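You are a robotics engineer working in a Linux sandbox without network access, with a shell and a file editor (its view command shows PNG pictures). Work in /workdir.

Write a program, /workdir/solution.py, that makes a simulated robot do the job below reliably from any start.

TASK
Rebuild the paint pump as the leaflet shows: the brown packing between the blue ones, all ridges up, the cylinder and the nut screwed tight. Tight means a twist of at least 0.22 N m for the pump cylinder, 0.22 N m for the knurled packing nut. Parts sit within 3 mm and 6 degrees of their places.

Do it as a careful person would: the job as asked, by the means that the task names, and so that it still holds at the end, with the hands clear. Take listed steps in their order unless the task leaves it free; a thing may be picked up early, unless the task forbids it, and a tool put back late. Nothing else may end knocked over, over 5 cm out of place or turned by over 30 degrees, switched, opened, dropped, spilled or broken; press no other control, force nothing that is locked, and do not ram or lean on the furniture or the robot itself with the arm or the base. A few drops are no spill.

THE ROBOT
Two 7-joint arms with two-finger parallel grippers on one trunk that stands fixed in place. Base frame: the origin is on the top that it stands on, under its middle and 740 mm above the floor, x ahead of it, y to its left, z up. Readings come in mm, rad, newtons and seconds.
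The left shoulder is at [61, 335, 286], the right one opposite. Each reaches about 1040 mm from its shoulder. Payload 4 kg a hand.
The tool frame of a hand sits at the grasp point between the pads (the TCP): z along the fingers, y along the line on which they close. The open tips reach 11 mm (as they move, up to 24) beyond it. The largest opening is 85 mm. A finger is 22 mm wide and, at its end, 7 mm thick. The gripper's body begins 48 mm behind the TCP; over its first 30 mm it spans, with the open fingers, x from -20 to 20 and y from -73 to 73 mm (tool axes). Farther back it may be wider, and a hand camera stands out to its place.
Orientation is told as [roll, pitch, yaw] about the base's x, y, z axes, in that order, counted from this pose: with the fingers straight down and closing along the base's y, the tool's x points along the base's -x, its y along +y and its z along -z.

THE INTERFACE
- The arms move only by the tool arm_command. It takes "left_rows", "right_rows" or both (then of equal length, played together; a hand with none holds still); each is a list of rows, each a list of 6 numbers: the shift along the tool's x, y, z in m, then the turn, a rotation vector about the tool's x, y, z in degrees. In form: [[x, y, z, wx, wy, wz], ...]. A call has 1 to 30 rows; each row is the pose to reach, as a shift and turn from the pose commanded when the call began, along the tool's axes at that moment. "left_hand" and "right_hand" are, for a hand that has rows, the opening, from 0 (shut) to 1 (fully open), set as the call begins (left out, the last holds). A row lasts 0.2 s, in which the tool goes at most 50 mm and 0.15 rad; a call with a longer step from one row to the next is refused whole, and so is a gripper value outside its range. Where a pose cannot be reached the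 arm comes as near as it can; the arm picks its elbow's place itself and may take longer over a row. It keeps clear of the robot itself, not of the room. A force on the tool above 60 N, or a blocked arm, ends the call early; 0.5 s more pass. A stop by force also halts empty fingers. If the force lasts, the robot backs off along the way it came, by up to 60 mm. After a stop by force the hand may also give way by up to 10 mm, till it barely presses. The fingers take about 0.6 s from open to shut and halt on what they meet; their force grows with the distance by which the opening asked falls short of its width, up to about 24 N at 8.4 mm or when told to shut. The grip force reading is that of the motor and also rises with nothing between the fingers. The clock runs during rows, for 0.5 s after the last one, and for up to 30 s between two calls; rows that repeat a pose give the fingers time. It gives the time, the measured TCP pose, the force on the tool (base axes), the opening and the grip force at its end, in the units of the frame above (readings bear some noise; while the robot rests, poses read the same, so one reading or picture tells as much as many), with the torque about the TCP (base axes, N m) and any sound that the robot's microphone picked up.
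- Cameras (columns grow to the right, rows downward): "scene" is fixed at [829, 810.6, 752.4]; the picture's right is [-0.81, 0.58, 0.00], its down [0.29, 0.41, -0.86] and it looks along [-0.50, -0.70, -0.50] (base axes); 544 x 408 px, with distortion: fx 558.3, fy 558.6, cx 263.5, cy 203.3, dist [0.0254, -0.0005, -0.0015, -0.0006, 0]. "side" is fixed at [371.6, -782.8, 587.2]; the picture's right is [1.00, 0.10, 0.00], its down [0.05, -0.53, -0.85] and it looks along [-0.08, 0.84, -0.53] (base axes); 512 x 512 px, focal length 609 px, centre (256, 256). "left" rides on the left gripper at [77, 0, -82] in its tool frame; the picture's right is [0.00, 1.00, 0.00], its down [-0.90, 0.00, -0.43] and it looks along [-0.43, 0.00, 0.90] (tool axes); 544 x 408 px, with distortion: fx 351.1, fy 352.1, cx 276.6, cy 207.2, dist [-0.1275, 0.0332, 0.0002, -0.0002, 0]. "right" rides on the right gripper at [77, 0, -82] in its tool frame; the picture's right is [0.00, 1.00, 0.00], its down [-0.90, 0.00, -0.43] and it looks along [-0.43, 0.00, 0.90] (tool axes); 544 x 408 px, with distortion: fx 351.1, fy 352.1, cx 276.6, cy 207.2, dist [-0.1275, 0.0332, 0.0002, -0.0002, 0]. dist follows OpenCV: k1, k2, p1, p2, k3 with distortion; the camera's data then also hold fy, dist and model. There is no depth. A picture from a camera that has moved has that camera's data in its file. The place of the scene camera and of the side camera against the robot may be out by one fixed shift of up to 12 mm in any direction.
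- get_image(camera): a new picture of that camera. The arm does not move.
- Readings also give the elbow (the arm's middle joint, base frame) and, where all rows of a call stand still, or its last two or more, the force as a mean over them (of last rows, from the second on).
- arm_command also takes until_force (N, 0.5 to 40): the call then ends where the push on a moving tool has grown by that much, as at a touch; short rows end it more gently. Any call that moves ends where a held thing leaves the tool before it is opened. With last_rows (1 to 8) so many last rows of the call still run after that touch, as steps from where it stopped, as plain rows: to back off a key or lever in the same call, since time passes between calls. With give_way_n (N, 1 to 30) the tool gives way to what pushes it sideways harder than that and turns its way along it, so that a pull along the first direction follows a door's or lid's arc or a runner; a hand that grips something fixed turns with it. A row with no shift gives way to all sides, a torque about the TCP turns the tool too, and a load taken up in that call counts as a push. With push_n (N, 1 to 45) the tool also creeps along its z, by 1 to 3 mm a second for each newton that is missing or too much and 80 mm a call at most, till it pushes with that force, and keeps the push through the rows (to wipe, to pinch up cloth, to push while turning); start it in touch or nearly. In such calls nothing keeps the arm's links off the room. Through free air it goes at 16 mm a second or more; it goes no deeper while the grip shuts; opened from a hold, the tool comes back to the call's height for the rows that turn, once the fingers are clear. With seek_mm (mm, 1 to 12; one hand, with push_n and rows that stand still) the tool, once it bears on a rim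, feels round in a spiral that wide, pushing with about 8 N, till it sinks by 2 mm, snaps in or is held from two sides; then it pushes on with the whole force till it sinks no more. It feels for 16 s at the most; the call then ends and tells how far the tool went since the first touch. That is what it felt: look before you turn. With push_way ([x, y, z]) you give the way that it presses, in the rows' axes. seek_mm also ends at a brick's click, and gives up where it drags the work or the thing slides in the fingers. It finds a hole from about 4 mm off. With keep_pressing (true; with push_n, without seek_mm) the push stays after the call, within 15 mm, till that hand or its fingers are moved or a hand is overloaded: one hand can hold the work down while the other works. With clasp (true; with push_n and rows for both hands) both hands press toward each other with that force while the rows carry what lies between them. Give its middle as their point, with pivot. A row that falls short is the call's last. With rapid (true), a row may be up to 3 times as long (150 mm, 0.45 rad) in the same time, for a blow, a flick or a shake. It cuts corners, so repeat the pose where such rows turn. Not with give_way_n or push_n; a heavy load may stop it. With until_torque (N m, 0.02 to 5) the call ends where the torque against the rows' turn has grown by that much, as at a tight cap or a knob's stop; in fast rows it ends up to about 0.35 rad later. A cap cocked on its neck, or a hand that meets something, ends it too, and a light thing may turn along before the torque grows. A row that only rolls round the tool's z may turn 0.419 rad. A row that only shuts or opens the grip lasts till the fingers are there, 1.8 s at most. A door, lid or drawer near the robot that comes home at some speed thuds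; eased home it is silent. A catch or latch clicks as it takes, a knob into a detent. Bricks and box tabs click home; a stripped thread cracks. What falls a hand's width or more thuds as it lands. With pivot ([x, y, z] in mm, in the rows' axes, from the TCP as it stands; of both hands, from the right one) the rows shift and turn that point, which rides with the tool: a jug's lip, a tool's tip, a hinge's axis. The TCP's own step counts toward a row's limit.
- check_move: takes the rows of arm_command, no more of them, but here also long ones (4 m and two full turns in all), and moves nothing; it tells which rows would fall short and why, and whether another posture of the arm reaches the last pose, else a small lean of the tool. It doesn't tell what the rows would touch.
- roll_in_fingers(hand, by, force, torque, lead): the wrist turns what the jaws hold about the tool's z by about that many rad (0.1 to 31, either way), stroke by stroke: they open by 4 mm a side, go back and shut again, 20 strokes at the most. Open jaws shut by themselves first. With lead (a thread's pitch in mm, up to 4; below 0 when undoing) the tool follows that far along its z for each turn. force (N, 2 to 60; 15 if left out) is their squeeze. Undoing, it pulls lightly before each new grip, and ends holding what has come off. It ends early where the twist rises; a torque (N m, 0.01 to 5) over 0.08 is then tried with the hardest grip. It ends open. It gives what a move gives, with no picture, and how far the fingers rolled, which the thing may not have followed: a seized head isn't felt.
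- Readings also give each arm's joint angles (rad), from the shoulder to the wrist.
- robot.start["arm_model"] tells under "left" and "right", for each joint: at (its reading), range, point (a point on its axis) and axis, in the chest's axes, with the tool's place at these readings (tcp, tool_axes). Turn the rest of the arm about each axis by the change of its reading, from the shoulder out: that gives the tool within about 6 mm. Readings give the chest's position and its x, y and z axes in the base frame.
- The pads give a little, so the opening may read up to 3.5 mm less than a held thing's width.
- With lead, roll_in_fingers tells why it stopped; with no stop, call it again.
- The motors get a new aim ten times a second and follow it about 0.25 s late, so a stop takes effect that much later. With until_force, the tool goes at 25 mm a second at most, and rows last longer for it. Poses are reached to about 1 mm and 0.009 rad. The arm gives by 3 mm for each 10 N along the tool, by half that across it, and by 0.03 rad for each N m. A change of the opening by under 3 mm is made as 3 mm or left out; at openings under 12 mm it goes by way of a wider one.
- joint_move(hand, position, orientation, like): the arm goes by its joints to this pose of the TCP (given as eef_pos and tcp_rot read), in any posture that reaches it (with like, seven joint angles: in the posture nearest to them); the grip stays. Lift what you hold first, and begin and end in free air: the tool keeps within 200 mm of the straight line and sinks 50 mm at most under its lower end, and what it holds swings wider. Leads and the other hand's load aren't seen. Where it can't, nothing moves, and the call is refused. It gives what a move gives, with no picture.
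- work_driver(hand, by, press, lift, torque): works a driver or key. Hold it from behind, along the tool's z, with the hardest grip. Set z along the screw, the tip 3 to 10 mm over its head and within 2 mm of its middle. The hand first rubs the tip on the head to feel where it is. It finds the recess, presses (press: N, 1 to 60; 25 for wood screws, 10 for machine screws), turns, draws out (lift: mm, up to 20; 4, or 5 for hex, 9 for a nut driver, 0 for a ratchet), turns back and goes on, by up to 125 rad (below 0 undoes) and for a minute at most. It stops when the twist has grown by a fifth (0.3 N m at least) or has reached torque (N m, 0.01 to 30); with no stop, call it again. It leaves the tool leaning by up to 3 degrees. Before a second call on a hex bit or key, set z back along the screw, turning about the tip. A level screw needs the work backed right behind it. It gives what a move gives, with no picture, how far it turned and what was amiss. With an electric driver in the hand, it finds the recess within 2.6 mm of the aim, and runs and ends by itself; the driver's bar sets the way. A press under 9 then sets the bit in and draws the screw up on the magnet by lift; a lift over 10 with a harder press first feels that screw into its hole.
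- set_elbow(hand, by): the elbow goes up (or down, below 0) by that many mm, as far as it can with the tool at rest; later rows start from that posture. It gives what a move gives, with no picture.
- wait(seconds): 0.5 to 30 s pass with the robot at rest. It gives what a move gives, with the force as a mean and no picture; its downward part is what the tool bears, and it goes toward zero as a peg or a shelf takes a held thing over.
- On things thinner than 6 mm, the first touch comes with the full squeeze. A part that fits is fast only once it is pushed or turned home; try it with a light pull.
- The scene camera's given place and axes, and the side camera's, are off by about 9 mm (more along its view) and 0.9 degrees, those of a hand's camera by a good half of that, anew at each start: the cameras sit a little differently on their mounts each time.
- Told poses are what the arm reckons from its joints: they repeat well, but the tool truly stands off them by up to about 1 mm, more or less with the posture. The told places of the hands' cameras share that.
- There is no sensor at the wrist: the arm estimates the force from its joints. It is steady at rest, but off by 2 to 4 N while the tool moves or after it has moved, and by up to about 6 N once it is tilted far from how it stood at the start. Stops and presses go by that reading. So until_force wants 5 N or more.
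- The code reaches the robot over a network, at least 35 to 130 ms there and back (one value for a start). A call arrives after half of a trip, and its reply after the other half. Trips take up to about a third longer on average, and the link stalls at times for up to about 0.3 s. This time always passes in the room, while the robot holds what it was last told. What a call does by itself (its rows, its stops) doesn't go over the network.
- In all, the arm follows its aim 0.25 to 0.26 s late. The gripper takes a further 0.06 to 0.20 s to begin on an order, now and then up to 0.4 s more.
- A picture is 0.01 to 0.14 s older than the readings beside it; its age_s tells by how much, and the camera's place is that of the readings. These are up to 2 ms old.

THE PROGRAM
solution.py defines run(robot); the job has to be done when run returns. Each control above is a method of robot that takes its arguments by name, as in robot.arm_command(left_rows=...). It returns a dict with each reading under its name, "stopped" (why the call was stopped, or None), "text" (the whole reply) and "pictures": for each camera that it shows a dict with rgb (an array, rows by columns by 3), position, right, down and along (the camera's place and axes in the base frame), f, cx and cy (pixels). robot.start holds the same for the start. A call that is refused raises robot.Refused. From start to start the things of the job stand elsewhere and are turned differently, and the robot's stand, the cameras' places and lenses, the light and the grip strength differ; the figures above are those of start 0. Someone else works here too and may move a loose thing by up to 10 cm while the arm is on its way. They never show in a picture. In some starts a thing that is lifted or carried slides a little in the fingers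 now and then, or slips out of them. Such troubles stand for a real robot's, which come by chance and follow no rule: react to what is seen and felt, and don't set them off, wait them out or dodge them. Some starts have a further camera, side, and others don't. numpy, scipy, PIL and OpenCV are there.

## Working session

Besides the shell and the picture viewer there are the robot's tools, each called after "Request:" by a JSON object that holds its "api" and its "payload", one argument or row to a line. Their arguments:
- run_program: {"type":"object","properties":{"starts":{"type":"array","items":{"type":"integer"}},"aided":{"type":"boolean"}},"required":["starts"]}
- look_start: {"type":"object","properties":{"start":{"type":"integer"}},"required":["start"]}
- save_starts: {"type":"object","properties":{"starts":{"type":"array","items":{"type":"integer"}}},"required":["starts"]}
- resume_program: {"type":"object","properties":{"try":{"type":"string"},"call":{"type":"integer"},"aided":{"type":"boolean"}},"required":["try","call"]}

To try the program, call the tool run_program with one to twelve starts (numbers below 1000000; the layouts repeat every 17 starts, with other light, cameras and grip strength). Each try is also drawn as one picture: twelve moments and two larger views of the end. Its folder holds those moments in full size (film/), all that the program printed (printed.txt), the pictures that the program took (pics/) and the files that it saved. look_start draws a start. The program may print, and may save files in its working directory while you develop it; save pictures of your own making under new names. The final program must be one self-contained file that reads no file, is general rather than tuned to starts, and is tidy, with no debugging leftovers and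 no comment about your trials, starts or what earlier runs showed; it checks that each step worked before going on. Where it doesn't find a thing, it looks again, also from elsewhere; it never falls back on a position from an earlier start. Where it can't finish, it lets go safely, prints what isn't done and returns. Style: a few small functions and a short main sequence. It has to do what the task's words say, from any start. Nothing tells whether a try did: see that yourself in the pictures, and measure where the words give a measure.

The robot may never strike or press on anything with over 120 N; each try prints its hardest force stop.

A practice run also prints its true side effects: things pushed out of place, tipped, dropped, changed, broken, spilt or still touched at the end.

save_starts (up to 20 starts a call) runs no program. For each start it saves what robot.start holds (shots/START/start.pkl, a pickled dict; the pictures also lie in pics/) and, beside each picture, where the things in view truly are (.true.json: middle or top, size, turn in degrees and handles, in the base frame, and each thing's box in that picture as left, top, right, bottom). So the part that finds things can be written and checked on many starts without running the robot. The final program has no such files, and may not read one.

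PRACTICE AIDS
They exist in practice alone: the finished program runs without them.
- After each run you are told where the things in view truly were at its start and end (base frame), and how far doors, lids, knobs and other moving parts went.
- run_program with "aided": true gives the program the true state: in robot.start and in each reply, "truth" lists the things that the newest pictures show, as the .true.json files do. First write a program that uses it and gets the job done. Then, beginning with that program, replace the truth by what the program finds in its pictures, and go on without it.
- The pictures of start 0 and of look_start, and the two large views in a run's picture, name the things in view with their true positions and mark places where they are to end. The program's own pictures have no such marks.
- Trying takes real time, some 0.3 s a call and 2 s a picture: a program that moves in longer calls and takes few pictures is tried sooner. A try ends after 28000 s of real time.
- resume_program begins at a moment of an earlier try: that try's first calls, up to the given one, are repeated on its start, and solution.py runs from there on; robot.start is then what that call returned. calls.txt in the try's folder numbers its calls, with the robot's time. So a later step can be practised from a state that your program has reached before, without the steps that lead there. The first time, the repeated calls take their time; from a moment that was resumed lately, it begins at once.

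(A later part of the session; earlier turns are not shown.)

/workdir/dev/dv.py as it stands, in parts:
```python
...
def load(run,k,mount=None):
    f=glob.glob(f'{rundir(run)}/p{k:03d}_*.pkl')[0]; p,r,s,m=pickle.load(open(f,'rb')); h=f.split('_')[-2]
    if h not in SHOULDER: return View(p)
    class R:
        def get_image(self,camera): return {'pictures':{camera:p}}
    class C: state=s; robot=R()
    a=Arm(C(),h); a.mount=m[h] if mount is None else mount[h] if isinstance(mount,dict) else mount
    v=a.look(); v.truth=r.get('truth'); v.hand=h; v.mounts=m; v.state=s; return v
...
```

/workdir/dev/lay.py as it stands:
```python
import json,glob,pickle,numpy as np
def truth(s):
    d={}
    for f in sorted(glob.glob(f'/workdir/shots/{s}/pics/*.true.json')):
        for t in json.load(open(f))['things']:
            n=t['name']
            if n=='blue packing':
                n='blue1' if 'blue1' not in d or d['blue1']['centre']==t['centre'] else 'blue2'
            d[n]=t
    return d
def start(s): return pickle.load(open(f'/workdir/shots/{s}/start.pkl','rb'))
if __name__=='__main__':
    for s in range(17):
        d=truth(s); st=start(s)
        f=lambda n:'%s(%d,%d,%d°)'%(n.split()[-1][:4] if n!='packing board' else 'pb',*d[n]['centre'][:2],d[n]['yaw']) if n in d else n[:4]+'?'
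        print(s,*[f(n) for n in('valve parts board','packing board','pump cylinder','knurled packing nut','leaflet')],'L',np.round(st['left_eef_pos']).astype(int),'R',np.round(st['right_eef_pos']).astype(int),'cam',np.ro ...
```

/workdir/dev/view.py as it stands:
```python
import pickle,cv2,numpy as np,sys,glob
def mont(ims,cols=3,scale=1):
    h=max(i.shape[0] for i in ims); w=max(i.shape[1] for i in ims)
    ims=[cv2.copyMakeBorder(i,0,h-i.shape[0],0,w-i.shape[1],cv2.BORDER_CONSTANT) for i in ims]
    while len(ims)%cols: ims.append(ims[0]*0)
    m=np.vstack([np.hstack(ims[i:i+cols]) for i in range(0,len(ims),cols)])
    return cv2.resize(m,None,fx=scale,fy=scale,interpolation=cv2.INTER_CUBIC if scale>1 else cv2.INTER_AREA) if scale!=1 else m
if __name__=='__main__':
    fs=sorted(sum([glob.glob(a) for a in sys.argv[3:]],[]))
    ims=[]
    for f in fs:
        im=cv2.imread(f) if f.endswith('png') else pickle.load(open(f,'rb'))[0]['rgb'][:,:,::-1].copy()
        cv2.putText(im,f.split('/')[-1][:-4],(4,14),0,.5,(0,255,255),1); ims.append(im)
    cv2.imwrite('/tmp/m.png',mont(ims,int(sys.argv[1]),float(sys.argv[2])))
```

View /workdir/runs/029_start6/film.png

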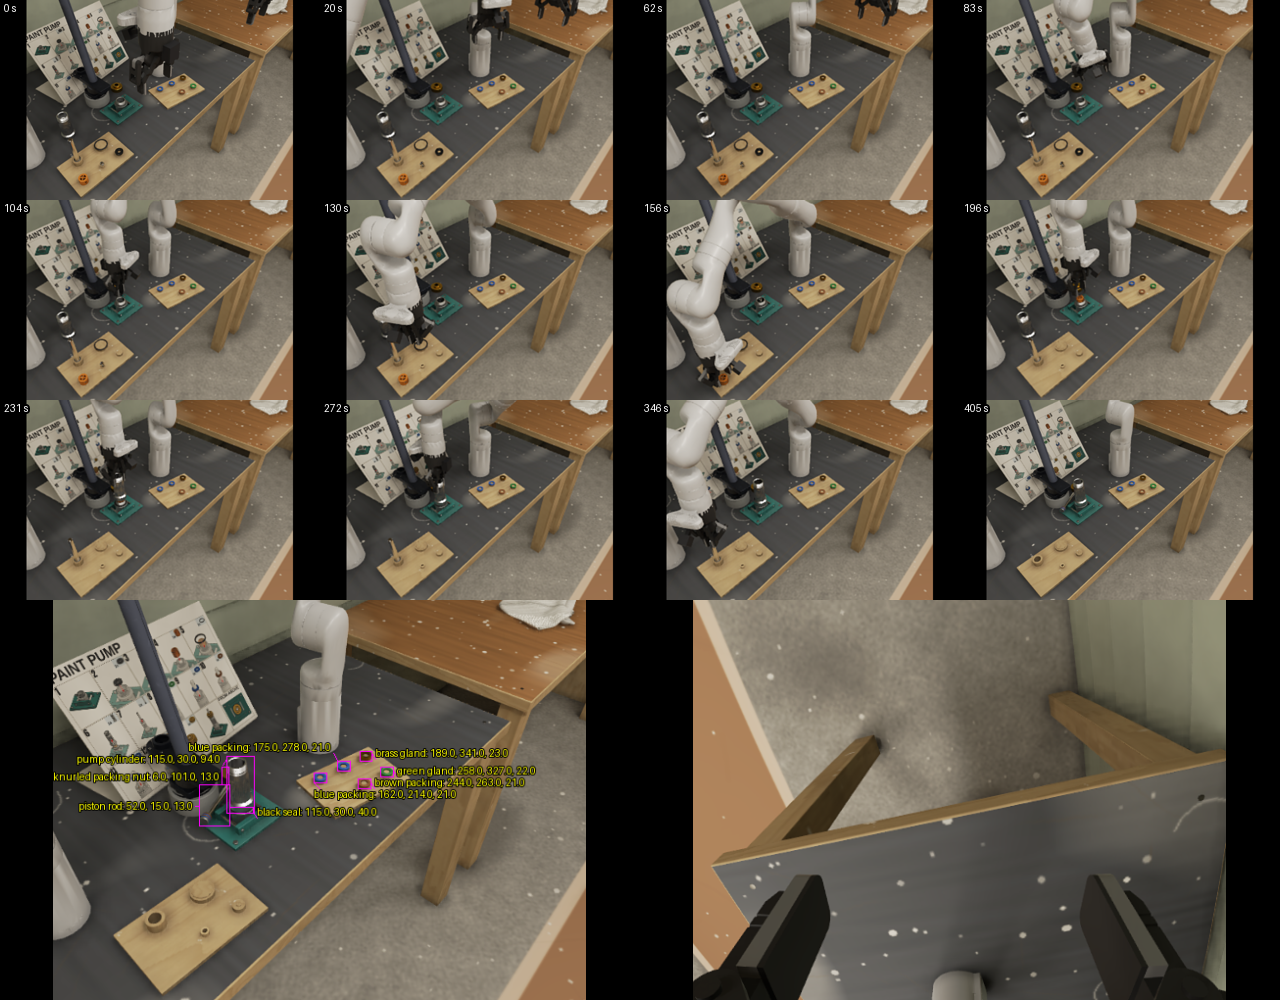

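```bash
cd /workdir && grep -n -m3 "stops so far" runs/029_start6/log.txt | cut -c1-400; sed -n '/fit piston/,/search/p' runs/029_start6/log.txt | cut -c1-330 | head -30; grep -c . runs/029_start15/log.txt; python3 dev/story.py 029 15 | grep -v -e spot -e inhand -e cal -e inspect| cut -c1-200 | head -50
```

```text
171: 123   394  234.7 arm_c l [114.0, 30.3, 153.0] [0.0, 0.0, -3.14] w 36.5 29.3 F [-3.5, -2.1, -9.0] q [1.3, 0.2, -0.1, 2.2, 0.0, 0.7, -1.4] stops so far: 1, the hardest at 60 N stopped in row 2 (left hand): the force on the tool passed its limit at 60 N (the readings are from after the stop); the commanded pose is now the measured one
172: 124   398  235.7 arm_c l [113.8, 30.2, 156.3] [-0.0, 0.0, -3.14] w 36.5 29.1 F [-2.8, -0.9, -4.2] q [1.3, 0.2, -0.1, 2.2, 0.0, 0.8, -1.4] stops so far: 2, the hardest at 60 N stopped in row 2 (left hand): the force on the tool passed its limit at 60 N (the readings are from after the stop); the commanded pose is now the measured one
175: 126   402  237.0 arm_c l [113.8, 30.2, 156.7] [-0.0, 0.0, 3.14] w 36.5 29.4 F [-2.6, -2.3, -8.7] q [1.3, 0.2, -0.1, 2.2, 0.0, 0.8, -1.4] stops so far: 2, the hardest at 60 N stopped in row 2 (left hand): the force on the tool changed by as much as was asked; the commanded pose now lies on the row's line, as far along as the tool got
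   # fit piston rod after call 157
 158   569  336.5 arm_c l [120.9, 18.3, 253.4] [0.0, 0.0, 2.09] w 26.2 0.0 F [-1.8, -2.2, -1.8] q [1.4, 0.1, -0.0, 2.0, 0.0, 1.1, -0.3] stops so far: 2, the hardest at 60 N
 159   573  339.8 joint l [198.2, -236.5, 260.5] [0.0, 0.0, 2.09] w 26.2 0.2 F [-3.3, -0.8, -4.4] q [1.3, 0.7, -0.0, 1.0, 0.0, 1.4, -0.3] stops so far: 2, the hardest at 60 N
 160 picture 39 left
   # spot piston rod [ 198.66 -236.11    9.  ] [0.6 0.  0. ] 0.6 0.03
 161   576  341.4 arm_c l [198.8, -235.7, 174.8] [0.0, 0.0, 2.09] w 26.2 0.1 F [-2.3, -2.0, -1.7] q [1.3, 0.8, -0.0, 1.2, 0.0, 1.2, -0.3] stops so far: 2, the hardest at 60 N
 162 picture 40 left
   # spot piston rod [ 199.02 -236.28    9.  ] [ 0.4 -0.2  0. ] 0.67 0.01
 163   581  344.3 arm_c l [199.1, -236.3, 127.8] [0.0, 0.0, 2.09] w 26.2 0.0 F [-2.3, -2.4, 0.9] q [1.3, 0.8, -0.0, 1.2, 0.0, 1.1, -0.3] stops so far: 2, the hardest at 60 N
 164   583  345.9 arm_c l [199.1, -236.3, 128.0] [0.0, 0.0, 2.09] w 14.1 29.2 F [-2.3, -2.3, 1.3] q [1.3, 0.8, -0.0, 1.2, 0.0, 1.1, -0.3] stops so far: 2, the hardest at 60 N
 165   587  348.1 arm_c l [199.0, -236.2, 174.9] [0.0, 0.0, 2.09] w 14.1 29.7 F [-0.3, -0.7, -5.4] q [1.3, 0.8, -0.0, 1.2, 0.0, 1.2, -0.3] stops so far: 2, the hardest at 60 N
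 166   590  349.4 arm_c l [199.3, -236.3, 260.1] [0.0, 0.0, 2.09] w 13.7 30.1 F [-3.0, -1.3, -6.4] q [1.3, 0.7, -0.0, 1.0, 0.0, 1.4, -0.3] stops so far: 2, the hardest at 60 N
 167 picture 41 left
   # inhand piston rod [ -0.29  -0.   118.8 ] [ 0.   -0.37 -0.2 ] [ 0.6 -0.8] 0.6
 168   596  352.2 joint l [126.6, -15.4, 321.7] [0.01, 0.01, 2.09] w 0.0 24.2 F [-1.7, -1.0, -1.9] q [1.3, 0.1, -0.1, 1.7, 0.0, 1.3, -0.3] heard: thud stops so far: 2, the hardest at 60 N stopped (left hand): the held thing left the tool; the commanded pose is now the measured one
 169   597  353.4 wait l [126.8, -16.9, 320.8] [0.0, 0.0, 2.09] w 0.0 24.0 F [-1.7, 0.0, -1.4] q [1.3, 0.1, -0.1, 1.7, 0.0, 1.3, -0.3] stops so far: 2, the hardest at 60 N
 170   599  355.0 arm_c l [126.8, -16.9, 320.8] [0.0, 0.0, 2.09] w 22.8 0.1 F [-1.5, 0.0, -1.4] q [1.3, 0.1, -0.1, 1.7, 0.0, 1.3, -0.3] stops so far: 2, the hardest at 60 N
 171   601  356.8 arm_c l [127.0, -15.7, 405.9] [0.0, 0.01, 2.09] w 22.8 0.1 F [-3.4, -2.1, -4.1] q [1.3, 0.1, -0.1, 1.4, 0.0, 1.6, -0.3] stops so far: 2, the hardest at 60 N
 172   604  359.1 joint l [214.5, -44.6, 242.4] [-0.0, 0.0, 2.35] w 22.8 0.0 F [-3.6, -2.4, -1.5] q [1.2, 0.3, -0.0, 1.7, 0.0, 1.1, -0.4] stops so far: 2, the hardest at 60 N
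 173 picture 42 left
 174   607  360.8 joint l [116.5, 1.1, 242.8] [-0.0, 0.0, 2.1] w 22.8 0.0 F [0.0, -2.6, -2.1] q [1.4, 0.1, -0.1, 1.9, 0.0, 1.1, -0.4] stops so far: 2, the hardest at 60 N
 175 picture 43 left
 176   611  362.5 joint l [97.8, -72.3, 247.7] [-0.0, 0.22, 1.83] w 22.8 0.1 F [0.9, -0.3, -2.1] q [1.5, 0.2, -0.0, 1.9, 0.1, 0.9, -0.2] stops so far: 2, the hardest at 60 N
 177 picture 44 left
   # search piston rod [160.2  112.5    9.     0.39]
488
   vise [115.8 -56.92 0. ] [113.59 -68.65 1.32] 0.8382729291915894 | p1 
   leaflet 0.3680765 [-120.34 -90.22 0. ] 192.6050714928781 0.0 | p3 
   leaflet 0.3738402 [-121.85 -92.25 0. ] 192.6050714928781 0.0 | 
   parts [np.float64(0.37), np.float64(0.75), np.float64(0.63), np.float64(0.85)] {'lve seat': array([ 246., -244 | 
   parts [np.float64(0.37), np.float64(0.77), np.float64(0.63), np.float64(0.85)] {'lve seat': array([ 246., -244 | p8 
   parts [np.float64(0.8), np.float64(0.77), np.float64(0.63), np.float64(0.85)] {'lve seat': array([ 247., -243. | p9 
     lowered 51.3
     lowered 50.7
     lowered 44.1
     lowered 38.8
     lowered 49.1
220  1059  639.4 roll_ r [114.8, -69.3, 131.8] [-0.0, -0.0, -1.53] w 57.5 0.0 F [0.8, -2.8, 2.0] fingers rolled: 0.0 strokes: 2 stopped: the twist at the wrist rose to the torque asked for
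     lowered 72.31
     lowered 152.7
     lowered 152.7
     lowered 153.
     lowered 152.7
     lowered 153.
     lowered 143.
380  1729  942.2 roll_ r [115.1, -69.4, 164.2] [0.0, 0.0, -1.7] w 75.1 0.0 F [-0.7, -0.8, -1.5] fingers rolled: 0.017 strokes: 2 stopped: the twist at the wrist rose to the torque asked for
```

```bash
cd /workdir && sed -n '/fit pump cyl/,/fit piston/p' runs/029_start6/log.txt | cut -c1-200 | head -32; python3 dev/story.py 029 6 cylinder | cut -c1-200; grep -h "# fit" runs/029_start15/log.txt;  sed -n '/fit black/,/fit pump/p' runs/029_start15/log.txt | cut -c1-150
```

```text
   # fit pump cylinder after call 106
 107   347  209.2 arm_c l [119.3, 31.3, 131.5] [-0.0, -0.0, -2.88] w 52.4 0.0 F [-3.8, -1.4, -0.2] q [1.4, 0.3, 0.0, 2.2, -0.0, 0.7, -1.6]
 108   351  212.3 joint l [69.9, -190.1, 230.7] [-0.0, 0.0, -2.62] w 52.4 0.0 F [-1.6, 0.0, -0.3] q [1.6, 0.6, 0.0, 1.3, 0.0, 1.2, -2.1]
 109 picture 32 left
   # spot pump cylinder [  68.6  -187.59    0.  ] [-1.7  2.6  0. ] 0.78 0.99
 110   354  213.8 arm_c l [68.3, -187.5, 145.9] [-0.0, 0.0, -2.62] w 52.4 0.0 F [-2.9, -1.8, -0.3] q [1.6, 0.6, 0.0, 1.5, 0.0, 1.0, -2.1]
 111 picture 33 left
   # spot pump cylinder [  68.92 -187.58   -0.  ] [ 0.3  0.  -0. ] 0.76 0.99
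 112   358  217.2 arm_c l [69.5, -187.2, 90.0] [-0.0, 0.0, -2.62] w 52.4 0.1 F [-4.3, -2.1, -0.4] q [1.6, 0.7, 0.0, 1.6, -0.0, 0.9, -2.1]
 113   359  218.2 arm_c l [68.5, -187.9, 89.9] [-0.0, 0.0, -2.62] w 52.4 0.2 F [-4.0, -1.9, -1.3] q [1.6, 0.7, 0.0, 1.5, -0.0, 0.9, -2.1]
 114   363  219.9 arm_c l [68.4, -187.8, 90.8] [-0.0, 0.0, -2.62] w 37.6 29.7 F [-4.0, -2.5, -1.9] q [1.6, 0.7, 0.0, 1.5, -0.0, 0.9, -2.1]
 115   367  222.5 arm_c l [69.4, -187.9, 146.8] [-0.0, 0.0, -2.62] w 37.6 30.1 F [-2.0, -0.8, -6.2] q [1.6, 0.6, 0.0, 1.5, -0.0, 1.0, -2.1]
 116   369  223.9 arm_c l [68.9, -187.6, 231.2] [-0.0, 0.0, -2.62] w 37.6 29.4 F [-3.2, -1.5, -6.5] q [1.6, 0.6, 0.0, 1.3, -0.0, 1.2, -2.1]
 117 picture 34 left
   # inhand pump cylinder [ 0.34  0.   89.9 ] [-0.    0.15  0.99] [-0.1 -0.1] 0.79
 118   376  226.9 joint l [114.3, 30.2, 217.8] [0.0, 0.0, -3.14] w 37.6 30.1 F [-1.6, -2.9, -8.3] q [1.4, 0.1, -0.0, 2.1, 0.0, 1.0, -1.4]
 119   378  227.9 arm_c l [114.0, 29.9, 217.8] [0.0, 0.0, -3.14] w 37.6 29.5 F [-1.7, -3.1, -8.6] q [1.4, 0.1, -0.0, 2.1, 0.0, 1.0, -1.4]
 120 picture 35 left
   # inhand pump cylinder [ 0.34  0.   89.9 ] [-0.   -0.23  0.89] [-0.2  0.1] 0.77
 121   386  231.3 arm_c l [114.2, 30.0, 159.8] [0.0, 0.0, -3.14] w 37.6 29.3 F [-3.6, -1.3, -5.9] q [1.3, 0.2, -0.0, 2.2, 0.0, 0.8, -1.4]
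 122   391  233.4 arm_c l [114.1, 30.2, 146.5] [0.0, 0.0, -3.14] w 37.6 29.5 F [-2.7, -2.3, -4.2] q [1.3, 0.2, -0.0, 2.2, 0.0, 0.7, -1.4] stopped in row 8 (left hand): the force on the tool changed by
   # lowered pump cylinder [ 0.41 -0.11 56.6 ] [0. 0. 0.]
 123   394  234.7 arm_c l [114.0, 30.3, 153.0] [0.0, 0.0, -3.14] w 36.5 29.3 F [-3.5, -2.1, -9.0] q [1.3, 0.2, -0.1, 2.2, 0.0, 0.7, -1.4] stops so far: 1, the hardest at 60 N stopped in row 2 (left ha
 124   398  235.7 arm_c l [113.8, 30.2, 156.3] [-0.0, 0.0, -3.14] w 36.5 29.1 F [-2.8, -0.9, -4.2] q [1.3, 0.2, -0.1, 2.2, 0.0, 0.8, -1.4] stops so far: 2, the hardest at 60 N stopped in row 2 (left h
 125 picture 36 left
   # inhand pump cylinder [ 0.34  0.   89.9 ] [-0.08  0.07 19.68] [-1.1  0.1] 0.72
 126   402  237.0 arm_c l [113.8, 30.2, 156.7] [-0.0, 0.0, 3.14] w 36.5 29.4 F [-2.6, -2.3, -8.7] q [1.3, 0.2, -0.1, 2.2, 0.0, 0.8, -1.4] stops so far: 2, the hardest at 60 N stopped in row 2 (left ha
   # lowered pump cylinder [-0.24  0.4  47.12] [0. 0. 0.]
 127   403  238.4 arm_c l [113.8, 30.3, 156.6] [-0.0, 0.0, 3.14] w 47.9 0.1 F [-3.0, -1.8, -3.2] q [1.3, 0.2, -0.1, 2.2, 0.0, 0.8, -1.4] stops so far: 2, the hardest at 60 N
 128   406  240.2 arm_c l [113.8, 29.7, 241.5] [-0.0, 0.0, -3.14] w 47.9 0.1 F [-2.5, -1.6, -3.3] q [1.3, 0.1, -0.1, 2.0, 0.0, 1.1, -1.4] stops so far: 2, the hardest at 60 N
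 129   408  241.4 joint l [128.0, 30.0, 259.5] [-0.0, 0.0, 3.14] w 47.9 0.1 F [-2.3, -0.2, -1.7] q [1.3, 0.1, -0.1, 2.0, 0.0, 1.1, -1.3] stops so far: 2, the hardest at 60 N
 130 picture 37 left
   fit pump cylinder after call 106 | 
   spot [ 68.6 -187.59 0. ] [-1.7 2.6 0. ] 0.78 0.99 | p32 [69, -188, 52]t0
   spot [ 68.92 -187.58 -0. ] [ 0.3 0. -0. ] 0.76 0.99 | p33 [69, -188, 52]t0
   inhand [ 0.34 0. 89.9 ] [-0. 0.15 0.99] [-0.1 -0.1] 0.79 | p34 [70, -188, 192]t0
   inhand [ 0.34 0. 89.9 ] [-0. -0.23 0.89] [-0.2 0.1] 0.77 | p35 [115, 30, 179]t0
     lowered 56.6
123   394  234.7 arm_c l [114.0, 30.3, 153.0] [0.0, 0.0, -3.14] w 36.5 29.3 F [-3.5, -2.1, -9.0] stops so far: 1, the hardest at 60 N stopped in row 2 (left hand): the force on the tool passed its lim
124   398  235.7 arm_c l [113.8, 30.2, 156.3] [-0.0, 0.0, -3.14] w 36.5 29.1 F [-2.8, -0.9, -4.2] stops so far: 2, the hardest at 60 N stopped in row 2 (left hand): the force on the tool passed its li
   inhand [ 0.34 0. 89.9 ] [-0.08 0.07 19.68] [-1.1 0.1] 0.72 | p36 [115, 30, 100]t0
     lowered 47.12
   inspect [0.04 0.27 0. ] 0.8 0.97 | p37 [115, 30, 100]t0
153   557  328.5 roll_ l [114.7, 30.0, 131.9] [0.0, 0.0, 2.12] w 57.8 0.1 F [-0.8, -1.6, -2.6] stops so far: 2, the hardest at 60 N fingers rolled: 0.017 strokes: 2 stopped: the twist at the wrist ros
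   inspect [0.09 0.23 0. ] 0.77 0.98 | p38 [115, 30, 94]t0
   # fit valve seat after call 40
   # fit valve ball after call 62
   # fit ball guide after call 79
   # fit black seal after call 100
   # fit pump cylinder after call 122
   # fit piston rod after call 224
   # fit green gland after call 243
   # fit lower blue packing after call 264
   # fit brown packing after call 285
   # fit upper blue packing after call 304
   # fit brass gland after call 323
   # fit packing nut after call 342
   # fit black seal after call 100
 101   464  268.2 joint r [251.0, -549.8, 309.3] [-0.13, -0.32, 2.31] w 36.4 0.1 F [1.0, 0.5, -0.5] q [-1.0, 0.2, -0.1, 1.7, -0.1, 1.6, 0.1]
 102   468  271.0 joint r [-48.9, -797.9, 319.9] [-0.0, -0.0, 1.34] w 36.4 0.1 F [-1.0, -2.8, -1.0] q [-1.8, 0.4, 0.1, 1.3, -0.0, 1.4, 0.0]
 103   470  272.6 arm_c l [234.1, 777.4, 320.2] [0.0, 0.0, -1.94] w 60.9 0.1 F [0.5, 0.7, 0.3] q [-1.2, 0.4, 0.0, 1.3, -0.0, 1.4, 0.0]
 104   478  279.3 joint l [486.9, 89.5, 230.5] [-0.36, -0.06, 2.82] w 60.5 0.0 F [1.5, 0.7, 1.4] q [0.8, 0.6, 0.1, 1.3, 0.3, 1.4, -0.4]
 105   481  281.7 joint l [179.7, -269.8, 148.5] [-0.0, 0.0, 2.62] w 60.5 0.0 F [1.5, 0.3, 0.4] q [1.4, 0.8, -0.0, 1.1, 0.0, 1.2, -0.9]
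 106 picture 29 left
   # spot black seal [ 180.22 -268.6    19.  ] [0.1 0.9 0. ] 0.96 1.0
 107   484  283.3 arm_c l [180.1, -268.5, 63.9] [-0.0, 0.0, 2.62] w 60.9 0.0 F [0.1, 0.5, 0.5] q [1.4, 0.9, -0.0, 1.2, 0.0, 1.0, -0.9]
 108 picture 30 left
   # spot black seal [ 179.84 -268.35   19.  ] [-0.4  0.3  0. ] 0.96 1.0
 109   487  285.2 arm_c l [179.9, -268.2, 39.7] [-0.0, 0.0, 2.62] w 60.5 0.0 F [-0.4, 0.9, 0.2] q [1.4, 1.0, -0.0, 1.2, 0.0, 1.0, -0.9]
 110   489  286.8 arm_c l [179.9, -268.3, 40.0] [-0.0, 0.0, 2.62] w 47.6 22.0 F [-0.4, 0.7, 0.0] q [1.4, 1.0, -0.0, 1.2, 0.0, 1.0, -0.9]
 111   492  288.4 arm_c l [180.1, -268.6, 65.0] [-0.0, 0.0, 2.62] w 47.6 21.9 F [-1.8, 1.0, 0.2] q [1.4, 0.9, -0.0, 1.2, 0.0, 1.0, -0.9]
 112   495  289.8 arm_c l [179.6, -268.5, 148.9] [-0.0, 0.0, 2.62] w 47.6 21.7 F [-0.1, 0.8, 0.2] q [1.4, 0.8, -0.0, 1.1, 0.0, 1.2, -0.9]
 113 picture 31 left
   # inhand black seal [-0.01  0.   20.7 ] [ 0.   -0.29 -0.3 ] [-0.1  0.2] 0.93
 114   501  292.9 joint l [114.5, -70.0, 116.5] [-0.0, 0.0, 2.62] w 47.6 22.1 F [0.3, -0.5, 0.5] q [1.4, 0.5, -0.0, 1.9, 0.0, 0.7, -0.9]
 115   502  293.9 arm_c l [114.8, -70.1, 116.3] [-0.0, 0.0, 2.62] w 47.6 22.0 F [0.2, -0.7, 0.4] q [1.4, 0.5, -0.0, 1.9, 0.0, 0.7, -0.9]
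 116 picture 32 left
   # inhand black seal [-0.01  0.   20.7 ] [ 0.   -0.26 -0.23] [-0.   0.1] 0.91
 117   507  296.0 arm_c l [114.8, -70.3, 90.7] [-0.0, 0.0, 2.62] w 47.6 21.9 F [-0.3, 0.3, 1.6] q [1.4, 0.5, -0.0, 2.0, 0.0, 0.7, -0.9]
 118   514  299.4 arm_c l [114.7, -70.2, 59.5] [-0.0, 0.0, 2.62] w 47.6 21.6 F [-0.7, 0.6, 1.0] q [1.4, 0.6, -0.0, 2.0, 0.0, 0.6, -0.9]
   # lowered black seal [-0.25 -0.11 38.8 ] [0. 0. 0.]
 119   516  300.8 arm_c l [114.7, -70.2, 59.5] [-0.0, 0.0, 2.62] w 56.4 0.0 F [-0.8, 0.7, 1.2] q [1.4, 0.6, -0.0, 2.0, 0.0, 0.6, -0.9]
 120   518  302.6 arm_c l [115.0, -69.7, 144.8] [-0.0, 0.0, 2.62] w 56.4 0.0 F [0.1, 0.9, -0.8] q [1.4, 0.4, -0.0, 1.9, 0.0, 0.8, -0.9]
 121   520  303.7 joint l [119.2, -72.5, 131.0] [-0.0, 0.0, 2.62] w 56.4 0.1 F [0.9, 1.3, -0.1] q [1.4, 0.5, -0.0, 1.9, 0.0, 0.8, -0.9]
 122 picture 33 left
   # inspect black seal [-0.03 -0.03  0.  ] 0.78 0.66
   # fit pump cylinder after call 122
```

```bash
cd /workdir && cat dev/dv.py; cat dev/ed.py; cat dev/tplan.py; python3 - <<'E'
import pickle,glob,cv2,numpy as np
ims=[]
for n in (42,43,44,47):
    p,r,st,m=pickle.load(open(glob.glob(f'runs/029_start6/p{n:03d}_*.pkl')[0],'rb'))
    ims.append(p['rgb'][...,::-1])
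    print([t for t in r['truth'] if 'rod' in t['name']])
cv2.imwrite('/tmp/a.png',np.vstack([np.hstack(ims[:2]),np.hstack(ims[2:])]))
E
```

```text
import sys,glob,pickle,json; sys.path.insert(0,'/workdir'); sys.path.insert(0,'/workdir/dev')
import types
S=types.ModuleType('S'); exec(''.join(open(f).read() for f in sorted(glob.glob('/workdir/dev/src/[a-h]_*.py'))),S.__dict__); S.note=lambda *a:print('   #',*a)
globals().update({k:v for k,v in S.__dict__.items() if not k.startswith('__')})
from view import mont
np.set_printoptions(precision=2,suppress=True,linewidth=200)
def rundir(run): return glob.glob(f'/workdir/runs/{run:03d}_*')[0]
def load(run,k,mount=None):
    f=glob.glob(f'{rundir(run)}/p{k:03d}_*.pkl')[0]; p,r,s,m=pickle.load(open(f,'rb')); h=f.split('_')[-2]
    if h not in SHOULDER: return View(p)
    class R:
        def get_image(self,camera): return {'pictures':{camera:p}}
    class C: state=s; robot=R()
    a=Arm(C(),h); a.mount=m[h] if mount is None else mount[h] if isinstance(mount,dict) else mount
    v=a.look(); v.truth=r.get('truth'); v.hand=h; v.mounts=m; v.state=s; return v
def show(v,items,centre,half=40,sc=4,gamma=1):
    u,w=np.round(v.project(centre)).astype(int)
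    im=cv2.getRectSubPix(v.rgb[:,:,::-1].copy(),(2*half+1,2*half+1),(float(u),float(w)))
    im=cv2.resize(im,None,fx=sc,fy=sc,interpolation=cv2.INTER_CUBIC)
    if gamma!=1: im=((im/255.)**gamma*255).astype(np.uint8)
    for sh,fx in items:
        _,px,_=v.trace(sh,fx[0],fx[1]); px=px[v.shows(px)]
        for q in (px-[u-half,w-half]+.5)*sc-.5: cv2.circle(im,tuple(np.round(q).astype(int).tolist()),1,(255,0,255),-1)
    return im
def use(run,s):
    import dv; dv.rundir=lambda r=0:f'/workdir/runs/{run:03d}_start{s}'
def notes(run,s,key):
    """(picture number, note line) for notes containing key"""
    n=0; out=[]
    for l in open(f'/workdir/runs/{run:03d}_start{s}/log.txt'):
        w=l.split()
        if len(w)>2 and w[1]=='picture': n=int(w[2])
        elif l.startswith('   #') and key in l: out.append((n,l[5:].strip()))
    return out
def sub(f,*pairs):
    p='/workdir/dev/src/'+f; s=open(p).read()
    for a,b in zip(pairs[::2],pairs[1::2]):
        assert s.count(a)==1,(f,a,s.count(a)); s=s.replace(a,b)
    open(p,'w').write(s)
def cut(f,a,b,new):
    p='/workdir/dev/src/'+f; s=open(p).read(); i=s.index(a); j=s.index(b,i+1) if b else len(s)
    open(p,'w').write(s[:i]+new+s[j:])
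import sys,time; sys.path.insert(0,'/workdir'); sys.path.insert(0,'/workdir/dev')
from solution import *
from lay import *
np.set_printoptions(precision=2,suppress=True,linewidth=200)
B=[3,4,5,7,9,11]
HY={0:-69.5,1:0,2:-75,6:25,8:-65,10:-65,12:-10,13:35,14:-5,15:-65,16:-75}
VB={3:(120,-150,-35),4:(113,-141,-40),5:(170,-85,-75),7:(90,-155,-45),9:(170,-115,-45),11:(110,-125,-72)}
NAMES=dict(zip(PARTS,['valve seat','valve ball','ball guide','black seal','pump cylinder','piston rod','green gland','blue1','brown packing','blue2','brass gland','knurled packing nut']))
Z=dict(zip(PARTS,[19,18,9,19,0,9,19,19,19,19,19,0]))
class Fake:
    Refused=KeyError
    def __init__(s,st): s.start=dict(st); s.s=s.start; s.n=0; s.log=[]; s.path=0
    def joint_move(s,hand,position,like,orientation):
        s.path+=np.abs(np.array(like)-s.s[hand+'_joint angles']).max()
        s.s={**s.s,hand+'_eef_pos':position,hand+'_joint angles':like,hand+'_tcp_rot':orientation}; s.n+=1; s.log.append(like); return s.s
def leaflet(c,yaw,back):
    al=toward(yaw); b=np.cross(UP,al); b*=np.sign(b@back)
    return np.vstack([beads(at(c+b*(-96+z*.58+12)-al*205,z),at(c+b*(-96+z*.58+12)+al*205,z),16) for z in np.arange(0,266,26.)])
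def world(s):
    d=truth(s); r=Fake(start(s)); c=Cell(r)
    c.vise=np.array([292,-315,0.]) if s in B else np.array([116,HY[s],0.]); c.back=toward(np.pi/4) if s in B else -AHEAD
    lf=d.get('leaflet',{'centre':[-181,c.vise[1],0],'yaw':90}); c.leaflet=leaflet(np.array(lf['centre'],float),np.radians(lf['yaw']),c.back)
    for p in PARTS:
        if NAMES[p] in d: c.loose[p]=at(d[NAMES[p]]['centre'],Z[p])
    return r,c
if __name__=='__main__':
  for s in map(int,sys.argv[1:]):
    r,c=world(s); last=None; print('start',s,[p.name for p in PARTS if p not in c.loose]); t=time.time()
    for arm in (c.arms['right'],c.arms['left']):
        arm.other.park() if arm.hand=='left' else 0; n=r.n
        st=arm.stances(arm.space(),lambda ax:[(at(c.vise,200),ax)],(0,-.2,.2)); r.log=[]; st=arm.travel(st); c.busy=arm
    for p in PARTS:
        if p not in c.loose: continue
        try:
            arm,lean=plans(c,p)[0]; n=r.n; out=''
            arm.other.park()
            if r.n>n: out+=f' park {arm.other.tcp.round()} n{r.n-n}'; n=r.n
            sts=grasps(arm,p,lean)
            c.busy=arm; r.s[arm.hand+'_gripper_width']=p.opening
            st=arm.travel(sts); n1=r.n-n; n=r.n; foot=c.loose.pop(p); held=held_foot(p,st.axes,foot); arm.load=load_of(p,st.axes,held); lean=np.arcsin(-st.axes[2,0])
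            r.s[arm.hand+'_gripper_width']=p.width
            s2=arm.travel(arm.stances(arm.space(p.opening,without=[HOUSING]),lambda ax:place_way(p,c.vise,held,ax),[lean])); arm.load=NO_LOAD
            c.top=max(c.top,p.home+p.shape.height)
            s3=arm.space().stance([(s2.tcp+40*UP,s2.axes)],arm.joints)
            if s3.cost<np.inf: arm.swing(s3.joints,s3.tcp,s3.axes); r.n-=1
            if st.cost+s2.cost>8 or st is not sts[0] or n1>2 or r.n-n>2 or abs(lean)>.01 or out: print(f'  {p.name[-10:]:10s} {arm.hand[0]} lean {lean:.2f} pick {st.cost:.1f} n{n1}',f'place {s2.cost:.1f} n{r.n-n}',out)
        except Trouble as e: print('  !!',p.name,e); c.loose.pop(p,0)
    print('  time',round(time.time()-t),'path',round(r.path))
[{'name': 'piston rod', 'centre': [51.0, 15.0, 13.0], 'size': [20.0, 20.0, 122.0], 'yaw': -159.0, 'tilt': 96, 'foot_top_z': [-7.0, 33.0]}]
[{'name': 'piston rod', 'centre': [52.0, 15.0, 13.0], 'size': [20.0, 20.0, 122.0], 'yaw': -159.0, 'tilt': 96, 'foot_top_z': [-7.0, 33.0]}]
[{'name': 'piston rod', 'centre': [52.0, 15.0, 13.0], 'size': [20.0, 20.0, 122.0], 'yaw': -159.0, 'tilt': 96, 'foot_top_z': [-7.0, 33.0]}]
[{'name': 'piston rod', 'centre': [52.0, 15.0, 13.0], 'size': [20.0, 20.0, 122.0], 'yaw': -159.0, 'tilt': 96, 'foot_top_z': [-7.0, 33.0]}]
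```

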